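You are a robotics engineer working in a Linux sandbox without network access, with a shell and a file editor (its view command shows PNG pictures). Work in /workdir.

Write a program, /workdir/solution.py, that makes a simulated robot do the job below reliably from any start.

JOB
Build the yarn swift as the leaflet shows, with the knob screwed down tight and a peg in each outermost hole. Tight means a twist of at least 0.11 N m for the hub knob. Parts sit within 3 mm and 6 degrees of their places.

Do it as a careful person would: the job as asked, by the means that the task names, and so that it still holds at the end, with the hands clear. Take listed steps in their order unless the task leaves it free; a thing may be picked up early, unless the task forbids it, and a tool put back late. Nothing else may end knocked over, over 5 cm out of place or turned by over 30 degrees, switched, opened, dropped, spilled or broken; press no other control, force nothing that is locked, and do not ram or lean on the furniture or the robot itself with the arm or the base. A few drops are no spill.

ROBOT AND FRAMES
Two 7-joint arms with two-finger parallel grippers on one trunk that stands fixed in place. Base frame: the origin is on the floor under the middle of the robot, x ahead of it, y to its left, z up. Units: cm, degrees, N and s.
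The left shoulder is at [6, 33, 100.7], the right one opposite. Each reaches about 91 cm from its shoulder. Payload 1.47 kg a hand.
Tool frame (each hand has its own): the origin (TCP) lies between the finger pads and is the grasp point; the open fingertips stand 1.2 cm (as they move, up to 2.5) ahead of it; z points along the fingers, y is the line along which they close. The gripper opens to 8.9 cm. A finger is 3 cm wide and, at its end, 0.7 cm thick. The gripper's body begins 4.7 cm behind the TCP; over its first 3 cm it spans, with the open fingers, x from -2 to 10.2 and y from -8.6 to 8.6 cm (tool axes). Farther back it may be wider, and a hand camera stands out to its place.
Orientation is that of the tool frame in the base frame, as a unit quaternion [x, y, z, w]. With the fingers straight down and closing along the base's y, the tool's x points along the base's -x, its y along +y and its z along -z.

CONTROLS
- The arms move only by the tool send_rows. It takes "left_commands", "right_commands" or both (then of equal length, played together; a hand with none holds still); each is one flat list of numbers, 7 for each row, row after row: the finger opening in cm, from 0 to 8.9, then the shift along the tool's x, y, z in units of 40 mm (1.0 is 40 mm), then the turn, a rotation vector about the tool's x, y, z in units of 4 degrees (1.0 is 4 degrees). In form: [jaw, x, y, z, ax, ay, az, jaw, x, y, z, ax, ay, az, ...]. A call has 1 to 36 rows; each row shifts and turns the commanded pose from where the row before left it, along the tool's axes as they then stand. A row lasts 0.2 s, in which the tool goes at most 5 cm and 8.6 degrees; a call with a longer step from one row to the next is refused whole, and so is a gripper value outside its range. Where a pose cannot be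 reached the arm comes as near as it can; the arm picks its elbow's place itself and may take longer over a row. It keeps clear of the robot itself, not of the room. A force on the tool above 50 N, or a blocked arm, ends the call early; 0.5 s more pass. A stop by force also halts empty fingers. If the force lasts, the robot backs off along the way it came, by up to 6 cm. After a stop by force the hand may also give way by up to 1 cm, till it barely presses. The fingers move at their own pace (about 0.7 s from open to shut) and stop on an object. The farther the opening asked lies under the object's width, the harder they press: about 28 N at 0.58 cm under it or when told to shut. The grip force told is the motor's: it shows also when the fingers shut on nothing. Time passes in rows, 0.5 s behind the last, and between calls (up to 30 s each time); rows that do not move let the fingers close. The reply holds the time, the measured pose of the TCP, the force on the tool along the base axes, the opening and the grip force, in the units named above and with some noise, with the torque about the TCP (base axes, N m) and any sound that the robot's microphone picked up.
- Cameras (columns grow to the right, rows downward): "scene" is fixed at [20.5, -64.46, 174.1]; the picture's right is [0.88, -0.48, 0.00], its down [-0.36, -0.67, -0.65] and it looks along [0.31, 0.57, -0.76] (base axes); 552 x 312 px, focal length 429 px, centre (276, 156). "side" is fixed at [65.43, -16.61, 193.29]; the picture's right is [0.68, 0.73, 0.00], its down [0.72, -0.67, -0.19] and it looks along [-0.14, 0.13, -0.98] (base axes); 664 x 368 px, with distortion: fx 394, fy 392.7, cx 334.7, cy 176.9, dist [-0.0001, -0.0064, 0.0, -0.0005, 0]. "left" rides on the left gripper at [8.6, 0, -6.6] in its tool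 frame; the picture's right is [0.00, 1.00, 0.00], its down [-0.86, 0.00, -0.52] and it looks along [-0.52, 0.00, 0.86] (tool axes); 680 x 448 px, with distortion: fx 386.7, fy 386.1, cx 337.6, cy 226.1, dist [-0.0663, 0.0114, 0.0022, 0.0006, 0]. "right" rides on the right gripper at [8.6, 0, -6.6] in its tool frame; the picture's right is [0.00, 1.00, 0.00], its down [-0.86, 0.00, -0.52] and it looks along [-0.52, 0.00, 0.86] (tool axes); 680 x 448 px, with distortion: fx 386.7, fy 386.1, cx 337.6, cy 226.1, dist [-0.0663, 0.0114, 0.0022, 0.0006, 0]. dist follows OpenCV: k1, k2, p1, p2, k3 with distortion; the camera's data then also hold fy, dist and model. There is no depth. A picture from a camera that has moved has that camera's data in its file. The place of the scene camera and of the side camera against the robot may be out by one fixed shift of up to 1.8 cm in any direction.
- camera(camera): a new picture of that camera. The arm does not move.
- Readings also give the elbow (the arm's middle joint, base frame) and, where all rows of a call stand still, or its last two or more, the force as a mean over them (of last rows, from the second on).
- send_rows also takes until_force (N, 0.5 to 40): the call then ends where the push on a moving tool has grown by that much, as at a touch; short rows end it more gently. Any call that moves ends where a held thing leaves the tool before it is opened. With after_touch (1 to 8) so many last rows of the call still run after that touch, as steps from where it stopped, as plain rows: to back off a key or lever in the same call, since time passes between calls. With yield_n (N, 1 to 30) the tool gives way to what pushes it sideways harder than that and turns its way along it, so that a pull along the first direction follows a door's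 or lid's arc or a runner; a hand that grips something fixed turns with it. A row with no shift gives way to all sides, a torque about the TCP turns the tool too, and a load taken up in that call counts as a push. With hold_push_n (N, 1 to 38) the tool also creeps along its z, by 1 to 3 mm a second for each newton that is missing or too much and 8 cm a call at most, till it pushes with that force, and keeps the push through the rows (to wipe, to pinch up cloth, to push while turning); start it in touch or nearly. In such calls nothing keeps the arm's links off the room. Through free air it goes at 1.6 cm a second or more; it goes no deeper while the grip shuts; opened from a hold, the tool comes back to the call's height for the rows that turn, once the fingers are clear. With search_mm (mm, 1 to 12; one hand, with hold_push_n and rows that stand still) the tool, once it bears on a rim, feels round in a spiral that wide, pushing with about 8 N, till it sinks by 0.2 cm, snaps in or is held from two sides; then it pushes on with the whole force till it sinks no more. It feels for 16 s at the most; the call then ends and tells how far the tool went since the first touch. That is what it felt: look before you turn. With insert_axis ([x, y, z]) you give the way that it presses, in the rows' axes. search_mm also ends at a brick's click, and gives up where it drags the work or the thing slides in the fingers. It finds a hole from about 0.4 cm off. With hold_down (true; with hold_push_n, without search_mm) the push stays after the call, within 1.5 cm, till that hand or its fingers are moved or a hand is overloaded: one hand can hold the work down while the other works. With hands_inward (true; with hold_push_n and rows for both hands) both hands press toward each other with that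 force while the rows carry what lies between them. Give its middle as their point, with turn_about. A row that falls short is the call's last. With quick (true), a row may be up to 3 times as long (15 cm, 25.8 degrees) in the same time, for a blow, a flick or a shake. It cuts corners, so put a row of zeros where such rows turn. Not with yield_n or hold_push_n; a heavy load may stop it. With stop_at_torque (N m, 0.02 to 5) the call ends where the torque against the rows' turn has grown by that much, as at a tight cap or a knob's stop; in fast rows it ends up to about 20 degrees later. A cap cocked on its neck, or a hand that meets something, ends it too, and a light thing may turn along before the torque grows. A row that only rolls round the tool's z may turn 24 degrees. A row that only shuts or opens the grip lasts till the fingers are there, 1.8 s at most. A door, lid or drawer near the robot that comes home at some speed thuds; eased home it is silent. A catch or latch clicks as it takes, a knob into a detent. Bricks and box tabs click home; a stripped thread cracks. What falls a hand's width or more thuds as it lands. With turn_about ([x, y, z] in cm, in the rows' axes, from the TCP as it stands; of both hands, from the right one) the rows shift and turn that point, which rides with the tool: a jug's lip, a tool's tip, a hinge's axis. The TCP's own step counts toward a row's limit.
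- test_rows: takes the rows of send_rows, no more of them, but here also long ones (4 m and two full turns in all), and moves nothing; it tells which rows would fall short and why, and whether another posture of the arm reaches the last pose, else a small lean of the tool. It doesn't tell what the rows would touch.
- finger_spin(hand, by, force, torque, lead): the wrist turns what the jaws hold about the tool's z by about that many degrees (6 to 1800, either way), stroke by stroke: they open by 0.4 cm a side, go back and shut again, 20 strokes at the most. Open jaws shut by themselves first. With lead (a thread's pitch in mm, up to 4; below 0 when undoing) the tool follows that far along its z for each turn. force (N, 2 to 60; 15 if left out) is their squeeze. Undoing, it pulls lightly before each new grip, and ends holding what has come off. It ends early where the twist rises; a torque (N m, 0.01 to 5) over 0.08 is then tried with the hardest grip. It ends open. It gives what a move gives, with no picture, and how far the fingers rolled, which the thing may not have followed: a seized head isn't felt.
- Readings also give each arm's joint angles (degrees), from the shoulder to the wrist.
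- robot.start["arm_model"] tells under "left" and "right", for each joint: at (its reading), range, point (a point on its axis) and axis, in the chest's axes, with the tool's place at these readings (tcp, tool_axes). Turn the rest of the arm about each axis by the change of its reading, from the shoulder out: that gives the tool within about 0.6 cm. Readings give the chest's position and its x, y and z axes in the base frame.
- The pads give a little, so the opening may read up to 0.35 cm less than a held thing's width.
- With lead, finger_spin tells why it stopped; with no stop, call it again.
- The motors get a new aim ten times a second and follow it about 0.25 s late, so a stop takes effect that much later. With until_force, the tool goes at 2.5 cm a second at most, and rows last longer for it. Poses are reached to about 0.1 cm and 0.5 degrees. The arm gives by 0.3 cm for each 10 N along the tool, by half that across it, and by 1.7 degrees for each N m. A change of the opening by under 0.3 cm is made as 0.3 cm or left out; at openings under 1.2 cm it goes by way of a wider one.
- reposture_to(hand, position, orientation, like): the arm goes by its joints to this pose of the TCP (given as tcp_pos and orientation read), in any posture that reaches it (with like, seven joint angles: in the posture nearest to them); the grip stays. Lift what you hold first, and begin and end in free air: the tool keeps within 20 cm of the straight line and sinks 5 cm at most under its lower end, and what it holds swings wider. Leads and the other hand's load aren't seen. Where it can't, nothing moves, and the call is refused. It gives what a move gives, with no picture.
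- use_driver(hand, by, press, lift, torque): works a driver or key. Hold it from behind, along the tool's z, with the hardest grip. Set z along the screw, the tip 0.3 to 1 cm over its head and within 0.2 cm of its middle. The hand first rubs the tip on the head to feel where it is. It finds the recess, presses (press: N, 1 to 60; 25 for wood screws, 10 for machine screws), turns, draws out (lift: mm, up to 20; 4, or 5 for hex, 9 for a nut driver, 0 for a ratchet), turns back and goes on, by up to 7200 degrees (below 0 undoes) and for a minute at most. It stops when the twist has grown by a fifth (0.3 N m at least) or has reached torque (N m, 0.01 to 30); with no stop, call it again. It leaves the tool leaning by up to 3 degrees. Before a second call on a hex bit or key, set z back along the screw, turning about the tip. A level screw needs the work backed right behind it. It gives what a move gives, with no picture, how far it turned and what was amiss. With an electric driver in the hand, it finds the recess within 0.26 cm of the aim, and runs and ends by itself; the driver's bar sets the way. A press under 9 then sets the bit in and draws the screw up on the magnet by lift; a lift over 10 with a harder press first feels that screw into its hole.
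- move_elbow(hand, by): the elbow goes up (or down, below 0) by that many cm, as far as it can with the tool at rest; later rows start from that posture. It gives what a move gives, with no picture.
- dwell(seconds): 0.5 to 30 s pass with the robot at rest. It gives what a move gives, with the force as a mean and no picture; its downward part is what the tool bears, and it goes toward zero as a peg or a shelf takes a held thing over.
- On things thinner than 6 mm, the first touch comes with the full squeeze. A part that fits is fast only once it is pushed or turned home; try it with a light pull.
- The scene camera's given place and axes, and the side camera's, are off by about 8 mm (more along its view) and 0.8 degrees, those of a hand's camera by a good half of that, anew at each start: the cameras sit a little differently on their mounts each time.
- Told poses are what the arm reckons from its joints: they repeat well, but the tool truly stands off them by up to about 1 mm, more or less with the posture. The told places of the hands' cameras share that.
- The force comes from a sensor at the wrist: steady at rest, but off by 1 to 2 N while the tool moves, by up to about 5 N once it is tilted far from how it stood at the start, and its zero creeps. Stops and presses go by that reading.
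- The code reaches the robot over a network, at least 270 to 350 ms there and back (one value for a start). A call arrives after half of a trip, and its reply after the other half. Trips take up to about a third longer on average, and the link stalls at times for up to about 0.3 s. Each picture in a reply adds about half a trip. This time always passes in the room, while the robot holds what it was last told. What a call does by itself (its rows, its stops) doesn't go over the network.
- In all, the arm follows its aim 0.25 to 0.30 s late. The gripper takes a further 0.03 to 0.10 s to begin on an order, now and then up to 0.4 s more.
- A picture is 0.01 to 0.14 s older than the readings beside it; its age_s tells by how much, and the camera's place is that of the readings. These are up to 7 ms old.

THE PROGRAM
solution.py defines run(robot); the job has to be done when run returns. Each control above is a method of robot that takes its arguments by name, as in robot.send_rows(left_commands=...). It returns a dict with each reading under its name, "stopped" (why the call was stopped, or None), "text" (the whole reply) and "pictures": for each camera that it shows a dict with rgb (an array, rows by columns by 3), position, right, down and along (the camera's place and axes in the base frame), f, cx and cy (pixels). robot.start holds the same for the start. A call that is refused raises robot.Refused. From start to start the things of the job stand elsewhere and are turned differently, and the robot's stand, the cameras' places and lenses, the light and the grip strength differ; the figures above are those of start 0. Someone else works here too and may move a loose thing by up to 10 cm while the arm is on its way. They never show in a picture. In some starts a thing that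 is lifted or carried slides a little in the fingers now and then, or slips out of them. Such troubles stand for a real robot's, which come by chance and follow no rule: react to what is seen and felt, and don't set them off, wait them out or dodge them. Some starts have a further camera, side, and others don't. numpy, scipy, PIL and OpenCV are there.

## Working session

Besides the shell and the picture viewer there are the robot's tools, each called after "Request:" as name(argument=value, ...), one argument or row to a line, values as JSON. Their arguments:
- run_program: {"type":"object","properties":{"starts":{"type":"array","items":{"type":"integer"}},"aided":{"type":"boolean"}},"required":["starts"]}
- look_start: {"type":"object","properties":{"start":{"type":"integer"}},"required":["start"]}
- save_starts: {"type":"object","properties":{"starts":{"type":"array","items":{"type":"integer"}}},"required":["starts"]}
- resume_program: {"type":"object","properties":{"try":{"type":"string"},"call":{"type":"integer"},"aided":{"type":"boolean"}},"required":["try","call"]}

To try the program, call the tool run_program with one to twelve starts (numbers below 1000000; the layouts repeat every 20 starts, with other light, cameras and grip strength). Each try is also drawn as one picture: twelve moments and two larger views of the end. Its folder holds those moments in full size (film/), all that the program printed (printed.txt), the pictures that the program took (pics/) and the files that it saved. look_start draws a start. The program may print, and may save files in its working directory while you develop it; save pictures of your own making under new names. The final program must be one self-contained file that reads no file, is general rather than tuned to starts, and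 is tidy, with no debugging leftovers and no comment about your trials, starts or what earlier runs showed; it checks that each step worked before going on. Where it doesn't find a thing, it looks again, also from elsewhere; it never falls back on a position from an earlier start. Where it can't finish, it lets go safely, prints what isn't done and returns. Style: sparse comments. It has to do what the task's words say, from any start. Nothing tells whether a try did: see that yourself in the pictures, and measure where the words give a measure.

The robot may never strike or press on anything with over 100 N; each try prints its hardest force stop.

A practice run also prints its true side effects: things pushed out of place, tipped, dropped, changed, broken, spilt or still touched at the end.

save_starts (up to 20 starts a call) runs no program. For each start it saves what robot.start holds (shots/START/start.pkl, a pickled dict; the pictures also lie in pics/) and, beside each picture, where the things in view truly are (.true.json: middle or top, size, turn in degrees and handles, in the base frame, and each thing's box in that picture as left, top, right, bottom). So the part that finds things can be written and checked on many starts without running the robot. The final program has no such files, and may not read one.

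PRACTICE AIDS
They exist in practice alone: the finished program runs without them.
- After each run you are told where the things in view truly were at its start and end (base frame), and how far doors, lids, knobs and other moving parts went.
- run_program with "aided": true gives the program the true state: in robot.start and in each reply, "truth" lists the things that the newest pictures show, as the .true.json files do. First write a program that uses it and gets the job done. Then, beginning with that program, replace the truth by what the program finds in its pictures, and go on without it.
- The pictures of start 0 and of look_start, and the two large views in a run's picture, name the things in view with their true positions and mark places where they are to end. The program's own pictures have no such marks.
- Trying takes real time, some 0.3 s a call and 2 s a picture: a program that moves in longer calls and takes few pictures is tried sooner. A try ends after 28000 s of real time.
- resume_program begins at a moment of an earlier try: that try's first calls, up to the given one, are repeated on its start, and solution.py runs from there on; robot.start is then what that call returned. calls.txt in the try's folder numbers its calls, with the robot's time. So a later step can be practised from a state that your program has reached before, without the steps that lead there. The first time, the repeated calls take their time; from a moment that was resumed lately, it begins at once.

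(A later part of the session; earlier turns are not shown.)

View /workdir/runs/041_start80/film.png

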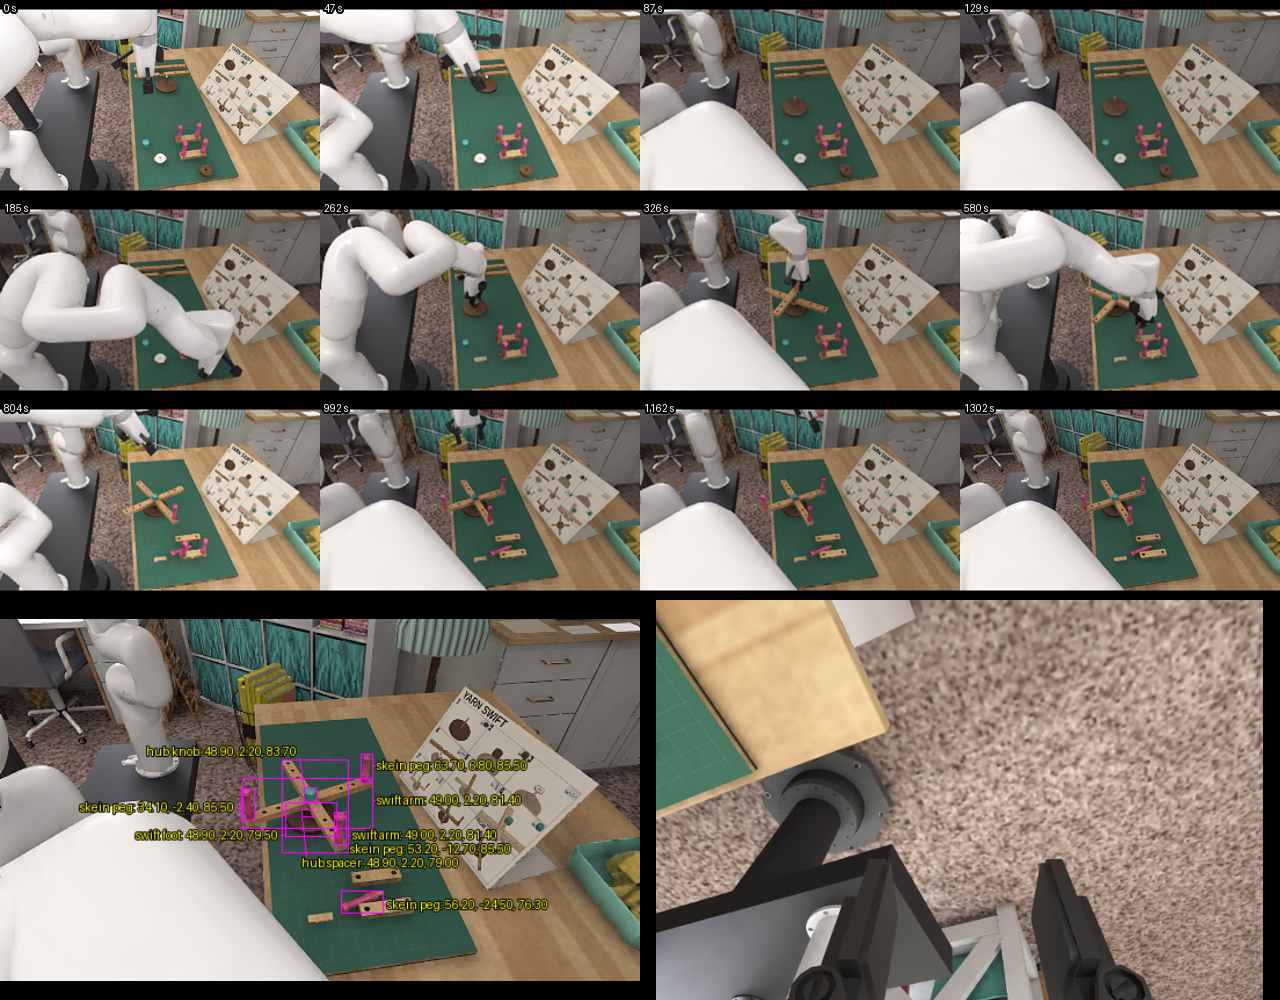

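```bash
cd /workdir; ls runs/041_start80 runs/041_start80/pics | head -40; cat dev/fp.py; cat dev/mk.py
```

```text
runs/041_start80:
calls.txt
film
film.png
pics
printed.txt
solution.py

runs/041_start80/pics:
000_left.json
000_left.png
000_right.json
000_right.png
000_scene.json
000_scene.png
000_side.json
000_side.png
015_left.json
015_left.png
017_left.json
017_left.png
024_right.json
024_right.png
026_right.json
026_right.png
033_left.json
033_left.png
035_left.json
035_left.png
037_left.json
037_left.png
057_right.json
057_right.png
059_right.json
059_right.png
062_right.json
062_right.png
064_right.json
064_right.png
067_right.json
"""fp.py cols scale run:call ... : sheet of the pictures of final-build tries (the last picture at or before each call)"""
import sys,glob,json,cv2,numpy as np
def pics(run):
    run=glob.glob('/workdir/runs/'+run)[0]
    calls=[int(l.split()[0]) for l in open(run+'/calls.txt') if l.split()[-1]=='camera']
    fs=[f for f in sorted(glob.glob(run+'/pics/*.png')) if '/000_' not in f]
    assert len(fs)==len(calls),(len(fs),len(calls)); return dict(zip(calls,fs))
if __name__=='__main__':
    cols,sc=int(sys.argv[1]),float(sys.argv[2]); ims=[]
    for a in sys.argv[3:]:
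        run,c=a.split(':'); P=pics(run); k=max(x for x in P if x<=int(c))
        im=cv2.resize(cv2.imread(P[k]),None,fx=sc,fy=sc,interpolation=cv2.INTER_AREA); cv2.putText(im,f'{run[-2:]}:{k}',(3,14),0,.5,(0,0,255),1); ims.append(im)
        print(run,k,json.load(open(P[k][:-3]+'json'))['position'])
    while len(ims)%cols: ims.append(ims[0]*0)
    cv2.imwrite('/workdir/v/a.jpg',np.vstack([np.hstack(ims[i:i+cols]) for i in range(0,len(ims),cols)]),[1,90])
"""mk.py [final] [resume=runs/X/state_i.pkl] [until=n] [extra=file] [save=0]"""
import sys,pickle,zlib,base64
a=dict(x.split('=') if '=' in x else (x,1) for x in sys.argv[1:])
s=open('/workdir/dev/see.py').read()+open('/workdir/dev/act.py').read()
if 'final' not in a:
    r='None'
    if 'resume' in a:
        b=open(a['resume'],'rb').read(); print('resume at call',pickle.loads(b)[1]); r='__import__("zlib").decompress(__import__("base64").b64decode(%r))'%base64.b64encode(zlib.compress(b))
    s+='\nRESUME = %s\nSTEP1 = %s\nSAVE = %s\n'%(r,a.get('until',99),a.get('save',1))+open('/workdir/dev/shim.py').read()
    if 'extra' in a: s+=open(a['extra']).read()
open('/workdir/solution.py','w').write(s); compile(s,'s','exec')
```

```bash
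cd /workdir && sed -n 1,530p solution.py
```

```text
"""Builds the yarn swift: spacer, washer, crossed arms and knob on the post, then the four pegs.

Poses are 4 x 4 matrices in the base frame (cm, degrees). A part's own frame has its origin
in the middle of its underside and z up. A heading is the direction of a frame's x axis.
"""
from collections import namedtuple
from contextlib import suppress
from functools import partial
from itertools import product

import cv2
import numpy as np
from scipy import ndimage
from scipy.spatial.transform import Rotation

inv, norm = np.linalg.inv, np.linalg.norm


class Trouble(Exception):
    """A step did not work and has to be tried again."""


# Geometry

def pose(at=(0, 0, 0), turn=(0, 0, 0)):
    T = np.eye(4)
    T[:3, :3] = turn if np.ndim(turn) == 2 else Rotation.from_rotvec(turn, degrees=True).as_matrix()
    T[:3, 3] = at
    return T


def upright(x, y, z, heading=0):
    return pose((x, y, z), (0, 0, heading))


def raised(T, by):
    return pose((0, 0, by)) @ T


def apply(T, points):
    return np.asarray(points, float) @ T[:3, :3].T + T[:3, 3]


def rotvec(T):
    return Rotation.from_matrix(T[:3, :3]).as_rotvec(degrees=True)


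def bearing(v):
    return np.degrees(np.arctan2(v[1], v[0]))


def heading_of(T):
    return bearing(T[:, 0])


def tilt_of(T):
    return np.degrees(np.arccos(np.clip(T[2, 2], -1, 1)))


def stands(T):
    return tilt_of(T) < 35


def apart(a, b):
    return norm(a[:2, 3] - b[:2, 3])


def wrap(angle):
    return (angle + 180) % 360 - 180


def ring(angles):
    a = np.radians(angles)
    return np.stack([np.cos(a), np.sin(a), 0 * a], -1)


def solve(residual, sigma, weight=1.0, scales=(1e6,) * 3, start=0):
    """Robust Gauss-Newton fit of corrections that are expected to lie within sigma of zero."""
    prior = np.array(sigma, float) ** -2
    x = np.zeros(len(prior)) + start
    for scale in scales:
        e = residual(x)
        J = np.stack([residual(x + 1e-3 * k) - e for k in np.eye(len(x))]) * 1e3
        w = weight / (1 + (e / scale) ** 2) ** 2
        x -= np.linalg.solve(J * w @ J.T + np.diag(prior), J * w @ e + prior * x)
    return x, residual(x)


# The parts

class Part:
    """A turned shape given by (height, radius) pairs, or a bar of half length `half`.

    holes are (x, height, radius); grip is the fingertips' height over the underside.
    """

    def __init__(self, name, colour, profile, width, grip, half=0, holes=()):
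        self.name, self.colour, self.width, self.grip, self.half, self.holes = name, colour, width, grip, half, holes
        h, r = np.array(profile, float).T
        self.height, self.radius = h[-1], r.max()
        self.h = np.union1d(h, np.arange(h[0], h[-1], 0.12))
        self.r = np.interp(self.h, h, r)
        self.middle = np.array([0, 0, self.h.mean()])
        if half:
            self.cloud = np.array([(x, y, h[-1]) for x in np.linspace(-half, half, 35) for y in (-r[0], 0, r[0])])
        else:
            self.cloud = np.vstack([b * ring(np.arange(0, 360, 15)) + (0, 0, a) for a, b in profile])

    def gap(self, camera, rays, shaded=False):
        """Angle by which each ray passes outside the shape; camera is given in the part's frame.

        Where the sides may be lost in shade, the rim of the top counts as an outline too.
        """
        eye, d = camera[:3, 3], rays @ camera[:3, :3].T
        t = (self.h - eye[2]) / (d[:, 2:] + 1e-9)
        x, y = eye[0] + t * d[:, :1], eye[1] + t * d[:, 1:2]
        off = np.maximum(abs(x) - self.half, abs(y) - self.r) if self.half else np.hypot(x, y) - self.r
        angles = np.where(t > 0, off / abs(t), 1)
        whole, top = angles.min(axis=1), angles[:, -1]
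        return np.where(shaded & (abs(top) < abs(whole)), top, whole)


BAR = [(0, 1.4), (1.8, 1.4)]
PEG_HOLES = [(x, 1.8, 0.5) for x in (-15.5, -12, -8.5, 8.5, 12, 15.5)]
FOOT = Part('foot', 'brown', [(0.4, 6.43), (1.6, 6.43), (1.9, 6.25), (2.6, 2.2)], 0.8, 3.4)
SPACER = Part('spacer', 'brown', [(0, 2.17), (2.2, 2.17)], 4.35, 0.5, holes=[(0, 2.2, 0.43)])
WASHER = Part('washer', 'white', [(0, 2.1), (0.4, 2.1)], 4.2, -0.3)
LOWER = Part('arm with the notch up', 'pale', BAR, 2.8, 0.35, 17, [(0, 0.9, 0.43)] + PEG_HOLES)
UPPER = Part('arm with the notch down', 'pale', BAR, 2.8, 0.35, 17, [(0, 1.8, 0.43)] + PEG_HOLES)
SPOKE = Part('arm on the hub', 'pale', BAR, 2.8, 0.35, 17, PEG_HOLES)
KNOB = Part('knob', 'teal', [(0.05, 1.47), (1.95, 1.47), (2.18, 1.28), (2.5, 0.6)], 3.0, 0.65)
PEG = Part('peg', 'pink', [(1.55, 0.96), (3.65, 1), (4.6, 0.76), (8.1, 0.76), (8.77, 1.07), (9.32, 0.88), (9.5, 0.77)],
           2.1, 7.4)


# Seeing

CAMERA = pose((8.6, 0, -6.6), np.array([[0, -0.85568, -0.5175], [1, 0, 0], [0, -0.5175, 0.85568]]))
CELL = 0.2
GRID = np.stack(np.meshgrid(np.arange(10, 90, CELL), np.arange(-65, 80, CELL), indexing='ij'), -1)
Fit = namedtuple('Fit', 'pose score support holes')


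def camera_of(picture):
    axes = np.array([picture[k] for k in ('right', 'down', 'along')]).T
    return pose(picture['position'], Rotation.from_matrix(axes).as_matrix())


def sample(image, pixels):
    at = np.moveaxis(pixels[..., ::-1], -1, 0)
    if image.ndim == 3:
        return np.stack([sample(image[..., k], pixels) for k in range(3)], -1)
    return ndimage.map_coordinates(image.astype(np.float32, copy=False), at, order=1, mode='nearest')


class View:
    """A hand camera's picture, with its colours taken relative to the green mat's."""

    def __init__(self, picture, lens_place, mount):
        self.told = camera_of(picture)
        self.tool, self.camera = self.told @ inv(lens_place), self.told @ mount
        self.f = picture['f']
        self.lens = np.array([[self.f, 0, picture['cx']], [0, picture.get('fy', self.f), picture['cy']], [0, 0, 1]])
        self.dist = np.array(picture.get('dist', [0] * 5), float)
        rgb = picture['rgb'].astype(np.float32) + 1
        self.size = np.array(rgb.shape[1::-1])
        smooth = cv2.GaussianBlur(rgb, (0, 0), 1)
        r, g, b = cv2.split(smooth)
        green = (g > 1.3 * r) & (g > 0.85 * b) & (g > 40)
        mat = np.median(rgb[green], axis=0) if green.sum() > 2000 else np.float32([64, 106, 89])
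        self.image = rgb / mat
        r, light, b = cv2.split(np.log(smooth / mat))
        red, blue = r - light, b - light
        self.masks = {
            'mat': (abs(red) < 0.25) & (abs(blue) < 0.1),
            'brown': (red > 0.42) & (blue < 0.06) & (light < 0.25),
            'wood': (red > 0.5) & (blue < -0.03),
            'pale': (red > 0.45) & (blue < 0.05) & (light > 0.1),
            'white': (red > 0.15) & (red - blue < 0.66) & (light > 0.3),
            'pink': (red > 0.75) & (blue > 0.27),
            'teal': (red < 0.15) & (blue - 0.25 * red > 0.09)}

    def project(self, points):
        """Pixels of base-frame points; those far outside the picture come out at -1."""
        local = apply(inv(self.camera), points)
        seen = norm(local[..., :2], axis=-1) < 1.6 * local[..., 2]
        x, y = np.moveaxis(local[..., :2] / np.where(seen, local[..., 2], 1e9)[..., None], -1, 0)
        k1, k2, p1, p2, k3 = self.dist
        rr = x * x + y * y
        k = 1 + rr * (k1 + rr * (k2 + rr * k3))
        bent = np.stack([x * k + 2 * p1 * x * y + p2 * (rr + 2 * x * x), y * k + 2 * p2 * x * y + p1 * (rr + 2 * y * y)], -1)
        return np.where(seen[..., None], bent * self.lens.diagonal()[:2] + self.lens[:2, 2], -1)

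    def inside(self, pixels, margin=0):
        return ((pixels >= margin) & (pixels <= self.size - 1 - margin)).all(axis=-1)

    def rays(self, pixels):
        if not len(pixels):
            return np.zeros((0, 3))
        flat = cv2.undistortPoints(np.array(pixels, float).reshape(-1, 1, 2), self.lens, self.dist)[:, 0]
        return np.c_[flat, np.ones(len(flat))]

    def on_plane(self, pixels, z):
        d = self.rays(pixels) @ self.camera[:3, :3].T
        return self.camera[:3, 3] + d * ((z - self.camera[2, 3]) / np.minimum(d[:, 2:], -1e-3))

    def shows(self, colour, points):
        pixels = self.project(points)
        return sample(self.masks[colour], pixels) * self.inside(pixels)

    def misses(self, part, T, rays):
        return part.gap(inv(T) @ self.camera, rays, part.colour in ('pale', 'white')) * self.f

    def ignore(self, part, T):
        """Takes a known thing out of its colour's mask."""
        mask = self.masks[part.colour]
        pixels = np.argwhere(mask)
        mask[tuple(pixels[part.gap(inv(T) @ self.camera, self.rays(pixels[:, ::-1])) < 0.02].T)] = False

    def outline(self, part, T, gate):
        """Rays through the colour edges, found to a fraction of a pixel, that lie near the part's outline."""
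        mask = ~self.masks['mat'] if part.colour == 'brown' else self.masks[part.colour]
        mask = ndimage.binary_opening(mask, np.ones((2, 2)))
        p = np.argwhere(mask & ~ndimage.binary_erosion(mask))[:, ::-1].astype(float)
        p = p[self.inside(p, 5)]
        p = p[abs(self.misses(part, T, self.rays(p))) < gate]
        soft = cv2.GaussianBlur(mask.astype(np.float32), (0, 0), 2)
        out = -np.stack([sample(g, p) for g in np.gradient(soft)[::-1]], -1)
        out /= norm(out, axis=1, keepdims=True) + 1e-9
        for _ in range(3):
            line = sample(self.image, p[:, None] + out[:, None] * np.linspace(-4, 4, 17)[:, None])
            outer = line[:, -3:].mean(axis=1)
            step = line[:, :3].mean(axis=1) - outer
            share = np.einsum('ijk,ik->ij', line[:, 3:-3] - outer[:, None], step) / ((step ** 2).sum(1)[:, None] + 1e-6)
            shift = (share.clip(-0.2, 1.2).mean(axis=1) - 0.5) * 5.5
            p = p + out * shift[:, None]
        good = (sample(mask, p - 3 * out) > 0.5) & (sample(mask, p + 3 * out) < 0.5)
        return self.rays(p[good & (abs(shift) < 0.3) & (norm(step, axis=1) > 0.15)])

    def hole(self, T, hole, search):
        """Pixel of the middle of a hole whose rim shows within `search` cm of its expected place, or None."""
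        x, h, radius = hole
        middle = np.array([x, 0, h], float)
        at = apply(T, middle)
        if not self.inside(self.project(apply(T, middle + radius * ring(np.arange(0, 360, 90)))), 3).all():
            return None
        rim, fine = ring(np.arange(0, 360, 15)), 1.6 * norm(at - self.camera[:3, 3]) / self.f
        grid = np.stack(np.meshgrid(*[np.linspace(-1, 1, 11)] * 2, [0]), -1).reshape(-1, 1, 3)
        for span in (search, search / 4, search / 20):
            d = max(fine, span / 5)
            inner, outer = (sample(self.image[..., 0], self.project(apply(T, middle + span * grid + r * rim)))
                            for r in (radius - d, radius + d))
            drop = (outer - inner) / np.median(outer, axis=1, keepdims=True)
            best = np.tanh(2 * np.maximum(drop, -0.5 * drop)).mean(axis=1).argmax()
            middle = middle + span * grid[best, 0]
        return self.project(apply(T, middle)) if np.percentile(drop[best], 30) > 0.12 else None

    def fit(self, part, T, sigma, gate=0.8):
        """Refines a part's pose; sigma is its doubt along and about its own axes."""
        guess, x = T, np.zeros(6)
        scale = self.f / max(4, norm(apply(T, (0, 0, part.height / 2)) - self.camera[:3, 3]))
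        for gate, rough in ((gate, True), (0.2, False)):
            rays = self.outline(part, T, gate * scale + 2)
            count, rays = len(rays), rays[::len(rays) // 250 + 1]
            found = [(hole, self.hole(T, hole, max(gate, 0.3))) for hole in part.holes]
            found = [(hole, pixel) for hole, pixel in found if pixel is not None]
            spots = np.array([(hole[0], 0, hole[1]) for hole, _ in found]).reshape(-1, 3)
            pixels = np.array([pixel for _, pixel in found]).reshape(-1, 2)

            def residual(x):
                T = guess @ pose(x[:3], x[3:])
                return np.r_[self.misses(part, T, rays), (self.project(apply(T, spots)) - pixels).ravel()]

            trust = 0.3 if rough and len(found) > 1 else 40
            weight = np.r_[np.full(len(rays), min(0.3, trust / (len(rays) + 1))), np.full(pixels.size, 5.0)]
            x, e = solve(residual, sigma, weight, np.geomspace(gate * scale + 2, 1.2, 7), x)
            T = guess @ pose(x[:3], x[3:])
        close = 1 / (1 + (e / 1.5) ** 2) ** 2
        score = close[:len(rays)].sum() * count / max(1, len(rays))
        holes = [hole for (hole, _), miss in zip(found, norm(e[len(rays):].reshape(-1, 2), axis=1)) if miss < 2]
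        local = apply(inv(self.camera) @ T, part.cloud)
        hull = cv2.convexHull(np.float32(local[:, :2] / np.maximum(local[:, 2:], 1) * self.f))
        return Fit(T, score + 30 * len(holes), score / (0.9 * cv2.arcLength(hull, True) + 1), holes)

    def fit_loose(self, part, T, gate, lean=0.1):
        if part.half:
            return self.fit(part, T, (1, 1, 1.5, 0.1, 3, 3), gate)
        return self.fit(part, T, (1, 1, 0.6, lean, lean, 0.1) if stands(T) else (0.6, 1.5, 1.5, 15, 4, 0.1), gate)

    def fit_any_way(self, part, xy, floor):
        """The best fit of a turned part that stands or lies with its middle near xy."""
        standing = self.fit_loose(part, upright(*xy, floor), 1.2)
        on_side = pose(turn=(0, -90, 0)) @ pose(-part.middle)
        lying = [self.fit_loose(part, upright(*xy, floor + part.radius, a) @ on_side, 1.2) for a in range(0, 360, 30)]
        best = max(lying, key=lambda fit: fit.score)
        return best if best.score > 1.15 * standing.score else standing

    def fills(self, part, T):
        return self.shows(part.colour, apply(T, part.cloud * (0.7, 0.7, 1))).mean() > 0.7

    def plan(self, colour, z):
        """Where the colour shows on the level z, over the cells of GRID."""
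        return self.shows(colour, np.dstack([GRID, np.full(GRID.shape[:2], z)])).astype(np.float32)

    def spots(self, colour, z, inner, outer, weights, least):
        """Places on the level z where a disc of one radius stands out from the ring round it."""
        n = int(outer / CELL) + 1
        r = CELL * np.hypot(*np.mgrid[-n:n + 1, -n:n + 1])
        zones = r <= inner, (r > inner + 0.25) & (r <= outer)
        match = cv2.filter2D(self.plan(colour, z), -1, sum(w * zone / zone.sum() for w, zone in zip(weights, zones)))
        match = cv2.GaussianBlur(match, (0, 0), 0.7)
        peaks = (match > least) & (match == ndimage.maximum_filter(match, n + 2))
        return GRID[peaks][np.argsort(-match[peaks])]

    def find(self, part, floor, allowed):
        """Fits of the upright parts of this kind that stand on the level floor, or a little over it."""
        if part.half:
            return self.find_arms(part, floor, allowed)
        top = part.h[part.r > 0.99 * part.radius].max()
        seeds = self.spots(part.colour, floor + top, part.radius - 0.1, part.radius + 0.9, (1, -0.7), 0.45)
        fits = [self.fit_loose(part, upright(x, y, floor), 0.8) for x, y in seeds[allowed(seeds)][:10]]
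        return [fit for fit in fits
                if (fit.support > 0.5 or fit.score > 100) and abs(fit.pose[2, 3] - floor) < 2.5 and self.fills(part, fit.pose)]

    def find_fallen(self, part, floor, allowed):
        size = max(part.radius, np.ptp(part.h) / 2)
        seeds = self.spots(part.colour, floor + part.radius, size, size + 1, (1, -0.3), 0.12)
        fits = [self.fit_any_way(part, xy, floor) for xy in seeds[allowed(seeds)][:3]]
        return [fit for fit in fits if fit.support > 0.45 and self.fills(part, fit.pose)]

    def find_arms(self, part, floor, allowed):
        """Arms are found by their rows of holes. One end lies on the floor; the other may be propped up."""
        pits = self.spots('pale', floor + part.height, 0.35, 1.25, (-1, 1), 0.65)
        pits, fits = pits[allowed(pits)], []
        for i, j in np.argwhere(abs(norm(pits[:, None] - pits, axis=2) - 7) < 0.5):
            end = upright(*pits[i], floor, bearing(pits[j] - pits[i]))
            expected = apply(end, [(x + 15.5, 0, 0) for x, _, _ in part.holes])[:, :2]
            if (norm(expected[:, None] - pits, axis=2).min(axis=1) < 1.2).sum() < 3:
                continue
            fit = self.fit_loose(part, end @ pose((15.5, 0, 0)), 1.1)
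            if fit.support < 0.5 or tilt_of(fit.pose) > 3 or abs(fit.pose[2, 3] - floor) > 1:
                ramps = [self.propped(end, slope) for slope in (7, 14, 21)]
                fit = max([fit] + [self.fit_loose(part, T, 1.1) for T in ramps], key=lambda fit: fit.score)
            if len(fit.holes) >= 4 and self.is_kind(part, fit.pose):
                fits.append(fit)
        return fits

    def propped(self, end, slope):
        """The pose of an arm that rises at this slope and looks as if it lay flat from its outer hole at `end`."""
        hole, inner = apply(end, [(0, 0, 1.8), (7, 0, 1.8)])
        inner += (self.camera[:3, 3] - inner) * 7 * np.sin(np.radians(slope)) / (self.camera[2, 3] - inner[2])
        return upright(*hole, bearing(inner - hole)) @ pose(turn=(0, -slope, 0)) @ pose((15.5, 0, -1.8))

    def is_kind(self, arm, T):
        """The two arms differ in the height of their middle hole's rim."""
        pixel = self.hole(T, (0, 1.35, 0.43), 0.8)
        if pixel is None:
            return False
        low, high = norm(self.project(apply(T, [(0, 0, 0.9), (0, 0, 1.8)])) - pixel, axis=1)
        return (high - low if arm is LOWER else low - high) > 1.2

    def spoke(self, hub, z, near, span):
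        """Heading of an arm that lies on the hub with its top at the level z."""
        headings = near + np.arange(-span, span, 0.5)
        along = ring(headings[:, None] + np.array([0, 180]))[:, :, None]
        across = np.cross((0, 0, 1), along)
        line = np.r_[hub[:2, 3], z] + along * np.arange(5, 16.6, 0.5)[:, None]
        match = sum(w * self.shows('pale', line + across * y) for y, w in ((-1.9, -0.6), (-0.9, 1), (0.9, 1), (1.9, -0.6)))
        return headings[ndimage.gaussian_filter1d(match.sum(axis=(1, 2)), 3).argmax()]


# Moving

DOWN = pose(turn=(180, 0, 0))


def fingertips(opening):
    """How far the fingertips stand ahead of the tool's origin."""
    return np.sqrt(5.5 ** 2 - (opening / 2 - 0.9) ** 2) - 3.0


def over(x, y, z, heading, pitch=0):
    """Tool pointing down with its camera toward the heading; pitch swings the fingers that way."""
    return upright(x, y, z, heading) @ DOWN @ pose(turn=(0, pitch, 0))


def room_for_hand(T, width, opening, points):
    """Least distance of the fingers and the gripper's body, coming down to the pose T, from these tops."""
    x, y, z = apply(inv(T), points).T
    y, tip = abs(y), fingertips(width)

    def distance(x_mid, x_half, y_low, y_high, z_low):
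        d = np.stack([abs(x - x_mid) - x_half, np.maximum(y_low - y, y - y_high), (z - z_low) * 2])
        return (norm(np.maximum(d, 0), axis=0) + np.minimum(d.max(axis=0), 0)).min()

    return min(distance(0, 1.6, width / 2, opening / 2 + 1.6, tip), distance(0, 2, width / 2, opening / 2 + 4.2, -1.8),
               distance(4.1, 6.1, -9, 8.6, -4.7))


class Hand:
    def __init__(self, robot, side):
        self.robot, self.side, self.sign = robot, side, 1 if side == 'left' else -1
        self.shoulder = np.add(robot.start['chest position'], robot.start['arm_model'][side]['point'][0])
        self.state = robot.start
        self.jaw = 8.9
        told = inv(self.reading()) @ camera_of(robot.start['pictures'][side])
        self.lens_place = CAMERA @ pose((0, 0, (told[2, 3] - CAMERA[2, 3]) / CAMERA[2, 2]))
        self.mount = np.eye(4)
        self.sag, self.lean = np.zeros(3), np.eye(3)
        self.part = self.held = self.source = None
        self.parked = False

    def read(self, name):
        return self.state[f'{self.side}_{name}']

    def reading(self):
        return pose(self.read('tcp_pos'), Rotation.from_quat(self.read('orientation')).as_matrix())

    def pose(self):
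        T = self.reading()
        return pose(T[:3, 3] + self.sag, self.lean @ T[:3, :3])

    def look(self):
        """Takes a picture. Its camera data tell the tool's pose better than the plain readings do."""
        view = View(self.robot.camera(camera=self.side)['pictures'][self.side], self.lens_place, self.mount)
        T = self.reading()
        self.sag, self.lean = view.tool[:3, 3] - T[:3, 3], view.tool[:3, :3] @ T[:3, :3].T
        return view

    def roll(self, T):
        """About the angle of the last wrist joint at this pose."""
        return wrap(bearing(T[:, 1]) + 90 - bearing(T[:3, 3] - self.shoulder))

    def spare(self, T):
        """Reach to spare at this pose, outward and inward; below zero it is out of reach."""
        out = T[:3, 3] - self.shoulder
        flange = out - 24.7 * T[:3, 2]
        across = flange - (flange @ T[:3, 2]) * T[:3, 2]
        return min(63 - norm(flange - 7.6 * across / norm(across)), norm(out[:2]) - 24)

    def rows(self, start, end, roll, pace):
        turn = start[:3, :3].T @ end[:3, :3]
        axis = np.cross((0, 0, 1), turn[:, 2])
        swing = axis / (norm(axis) + 1e-9) * tilt_of(turn)
        twist = heading_of(pose(turn=-swing)[:3, :3] @ turn)
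        sweep = wrap(bearing(end[:3, 3] - self.shoulder) - bearing(start[:3, 3] - self.shoulder))
        twist += 360 * round((roll - self.roll(end) - sweep - twist) / 360)
        shift = end[:3, 3] - start[:3, 3]
        n = int(max(norm(shift) / pace, np.hypot(norm(swing), twist) / 8)) + 1
        way = [pose(start[:3, 3] + s * shift) @ pose(turn=start[:3, :3]) @ pose(turn=s * swing) @ pose(turn=(0, 0, s * twist))
               for s in np.linspace(0, 1, n + 1)]
        steps = [inv(a) @ b for a, b in zip(way, way[1:])]
        return [[self.jaw, *step[:3, 3] / 4, *rotvec(step) / 4] for step in steps]

    def send(self, rows, **stops):
        """Plays the rows; tells whether they were cut short."""
        self.parked = False
        for i in range(0, len(rows), 36):
            flat = [float(v) for row in rows[i:i + 36] for v in row]
            self.state = self.robot.send_rows(**{self.side + '_commands': flat}, **stops)
            if self.state['stopped']:
                return True
        return False

    def as_read(self, T):
        return pose(T[:3, 3] - self.sag, self.lean.T @ T[:3, :3])

    def move(self, *targets, pace=4.0, rest=1, **stops):
        way = [self.reading()] + [self.as_read(T) for T in targets]
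        roll, rows = self.sign * self.read('joint angles')[6], []
        for start, end in zip(way, way[1:]):
            rows += self.rows(start, end, roll, pace) + [[self.jaw] + [0] * 6] * rest
            roll = self.roll(end)
        stopped = self.send(rows, **stops)
        self.check_load()
        miss = inv(way[-1]) @ self.reading()
        if stopped or norm(miss[:3, 3]) > 1 or norm(rotvec(miss)) > 4:
            raise Trouble(f"the {self.side} hand fell short of its pose ({self.state['stopped'] or 'out of reach'})")

    def rise(self, by, pace=2.0):
        start = self.reading()
        self.send(self.rows(start, raised(start, by), self.roll(start), pace) + [[self.jaw] + [0] * 6])
        self.check_load()

    def press(self, depth, force, pace):
        """Goes straight down till it is pushed back; returns the part of the way that is left."""
        start = self.reading()
        self.send(self.rows(start, raised(start, -depth), self.roll(start), pace), until_force=force)
        self.check_load()
        return depth - (start[2, 3] - self.reading()[2, 3])

    def feel_way_down(self, force):
        """Circles on the rim that the held part bears on till it sinks; returns how far it went down."""
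        start = self.reading()[2, 3]
        self.send([[self.jaw] + [0] * 6] * 6, hold_push_n=force, search_mm=2)
        self.check_load()
        return start - self.reading()[2, 3]

    def fingers(self, opening):
        self.jaw = opening
        self.send([[opening] + [0] * 6])
        return self.read('opening')

    def let_go(self, opening):
        self.part = self.held = None
        self.fingers(opening)

    def check_load(self):
        if self.part and self.read('opening') < self.part.width / 2:
            name, self.part, self.held = self.part.name, None, None
            raise Trouble(f'the {name} slipped out of the fingers')

    def wound_up(self):
        """Row by row the elbow drifts round, till the joints that roll the links come near their stops."""
        return max(abs(angle) for angle in self.read('joint angles')[:6:2]) > 120

    def reposture(self, T):
        """Goes to the pose T by the joints, in the posture nearest to the plain one with the elbow up."""
        self.parked = False
        like = [-self.sign * bearing(T[:3, 3] - self.shoulder), 0, 0, 100, 0, 80, self.sign * self.roll(T)]
        self.state = self.robot.reposture_to(hand=self.side, position=T[:3, 3].tolist(), like=[float(a) for a in like],
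                                             orientation=Rotation.from_matrix(T[:3, :3]).as_quat().tolist())


# The job

BOARD_HALF = np.array([19, 44])
POST_TOP = 8.3
SEATS = {SPACER: 2.6, WASHER: 4.8, LOWER: 5.2, UPPER: 5.2, KNOB: 7.15}
RESTS = {WASHER: (0, 0.8), PEG: (0.1,)}
```

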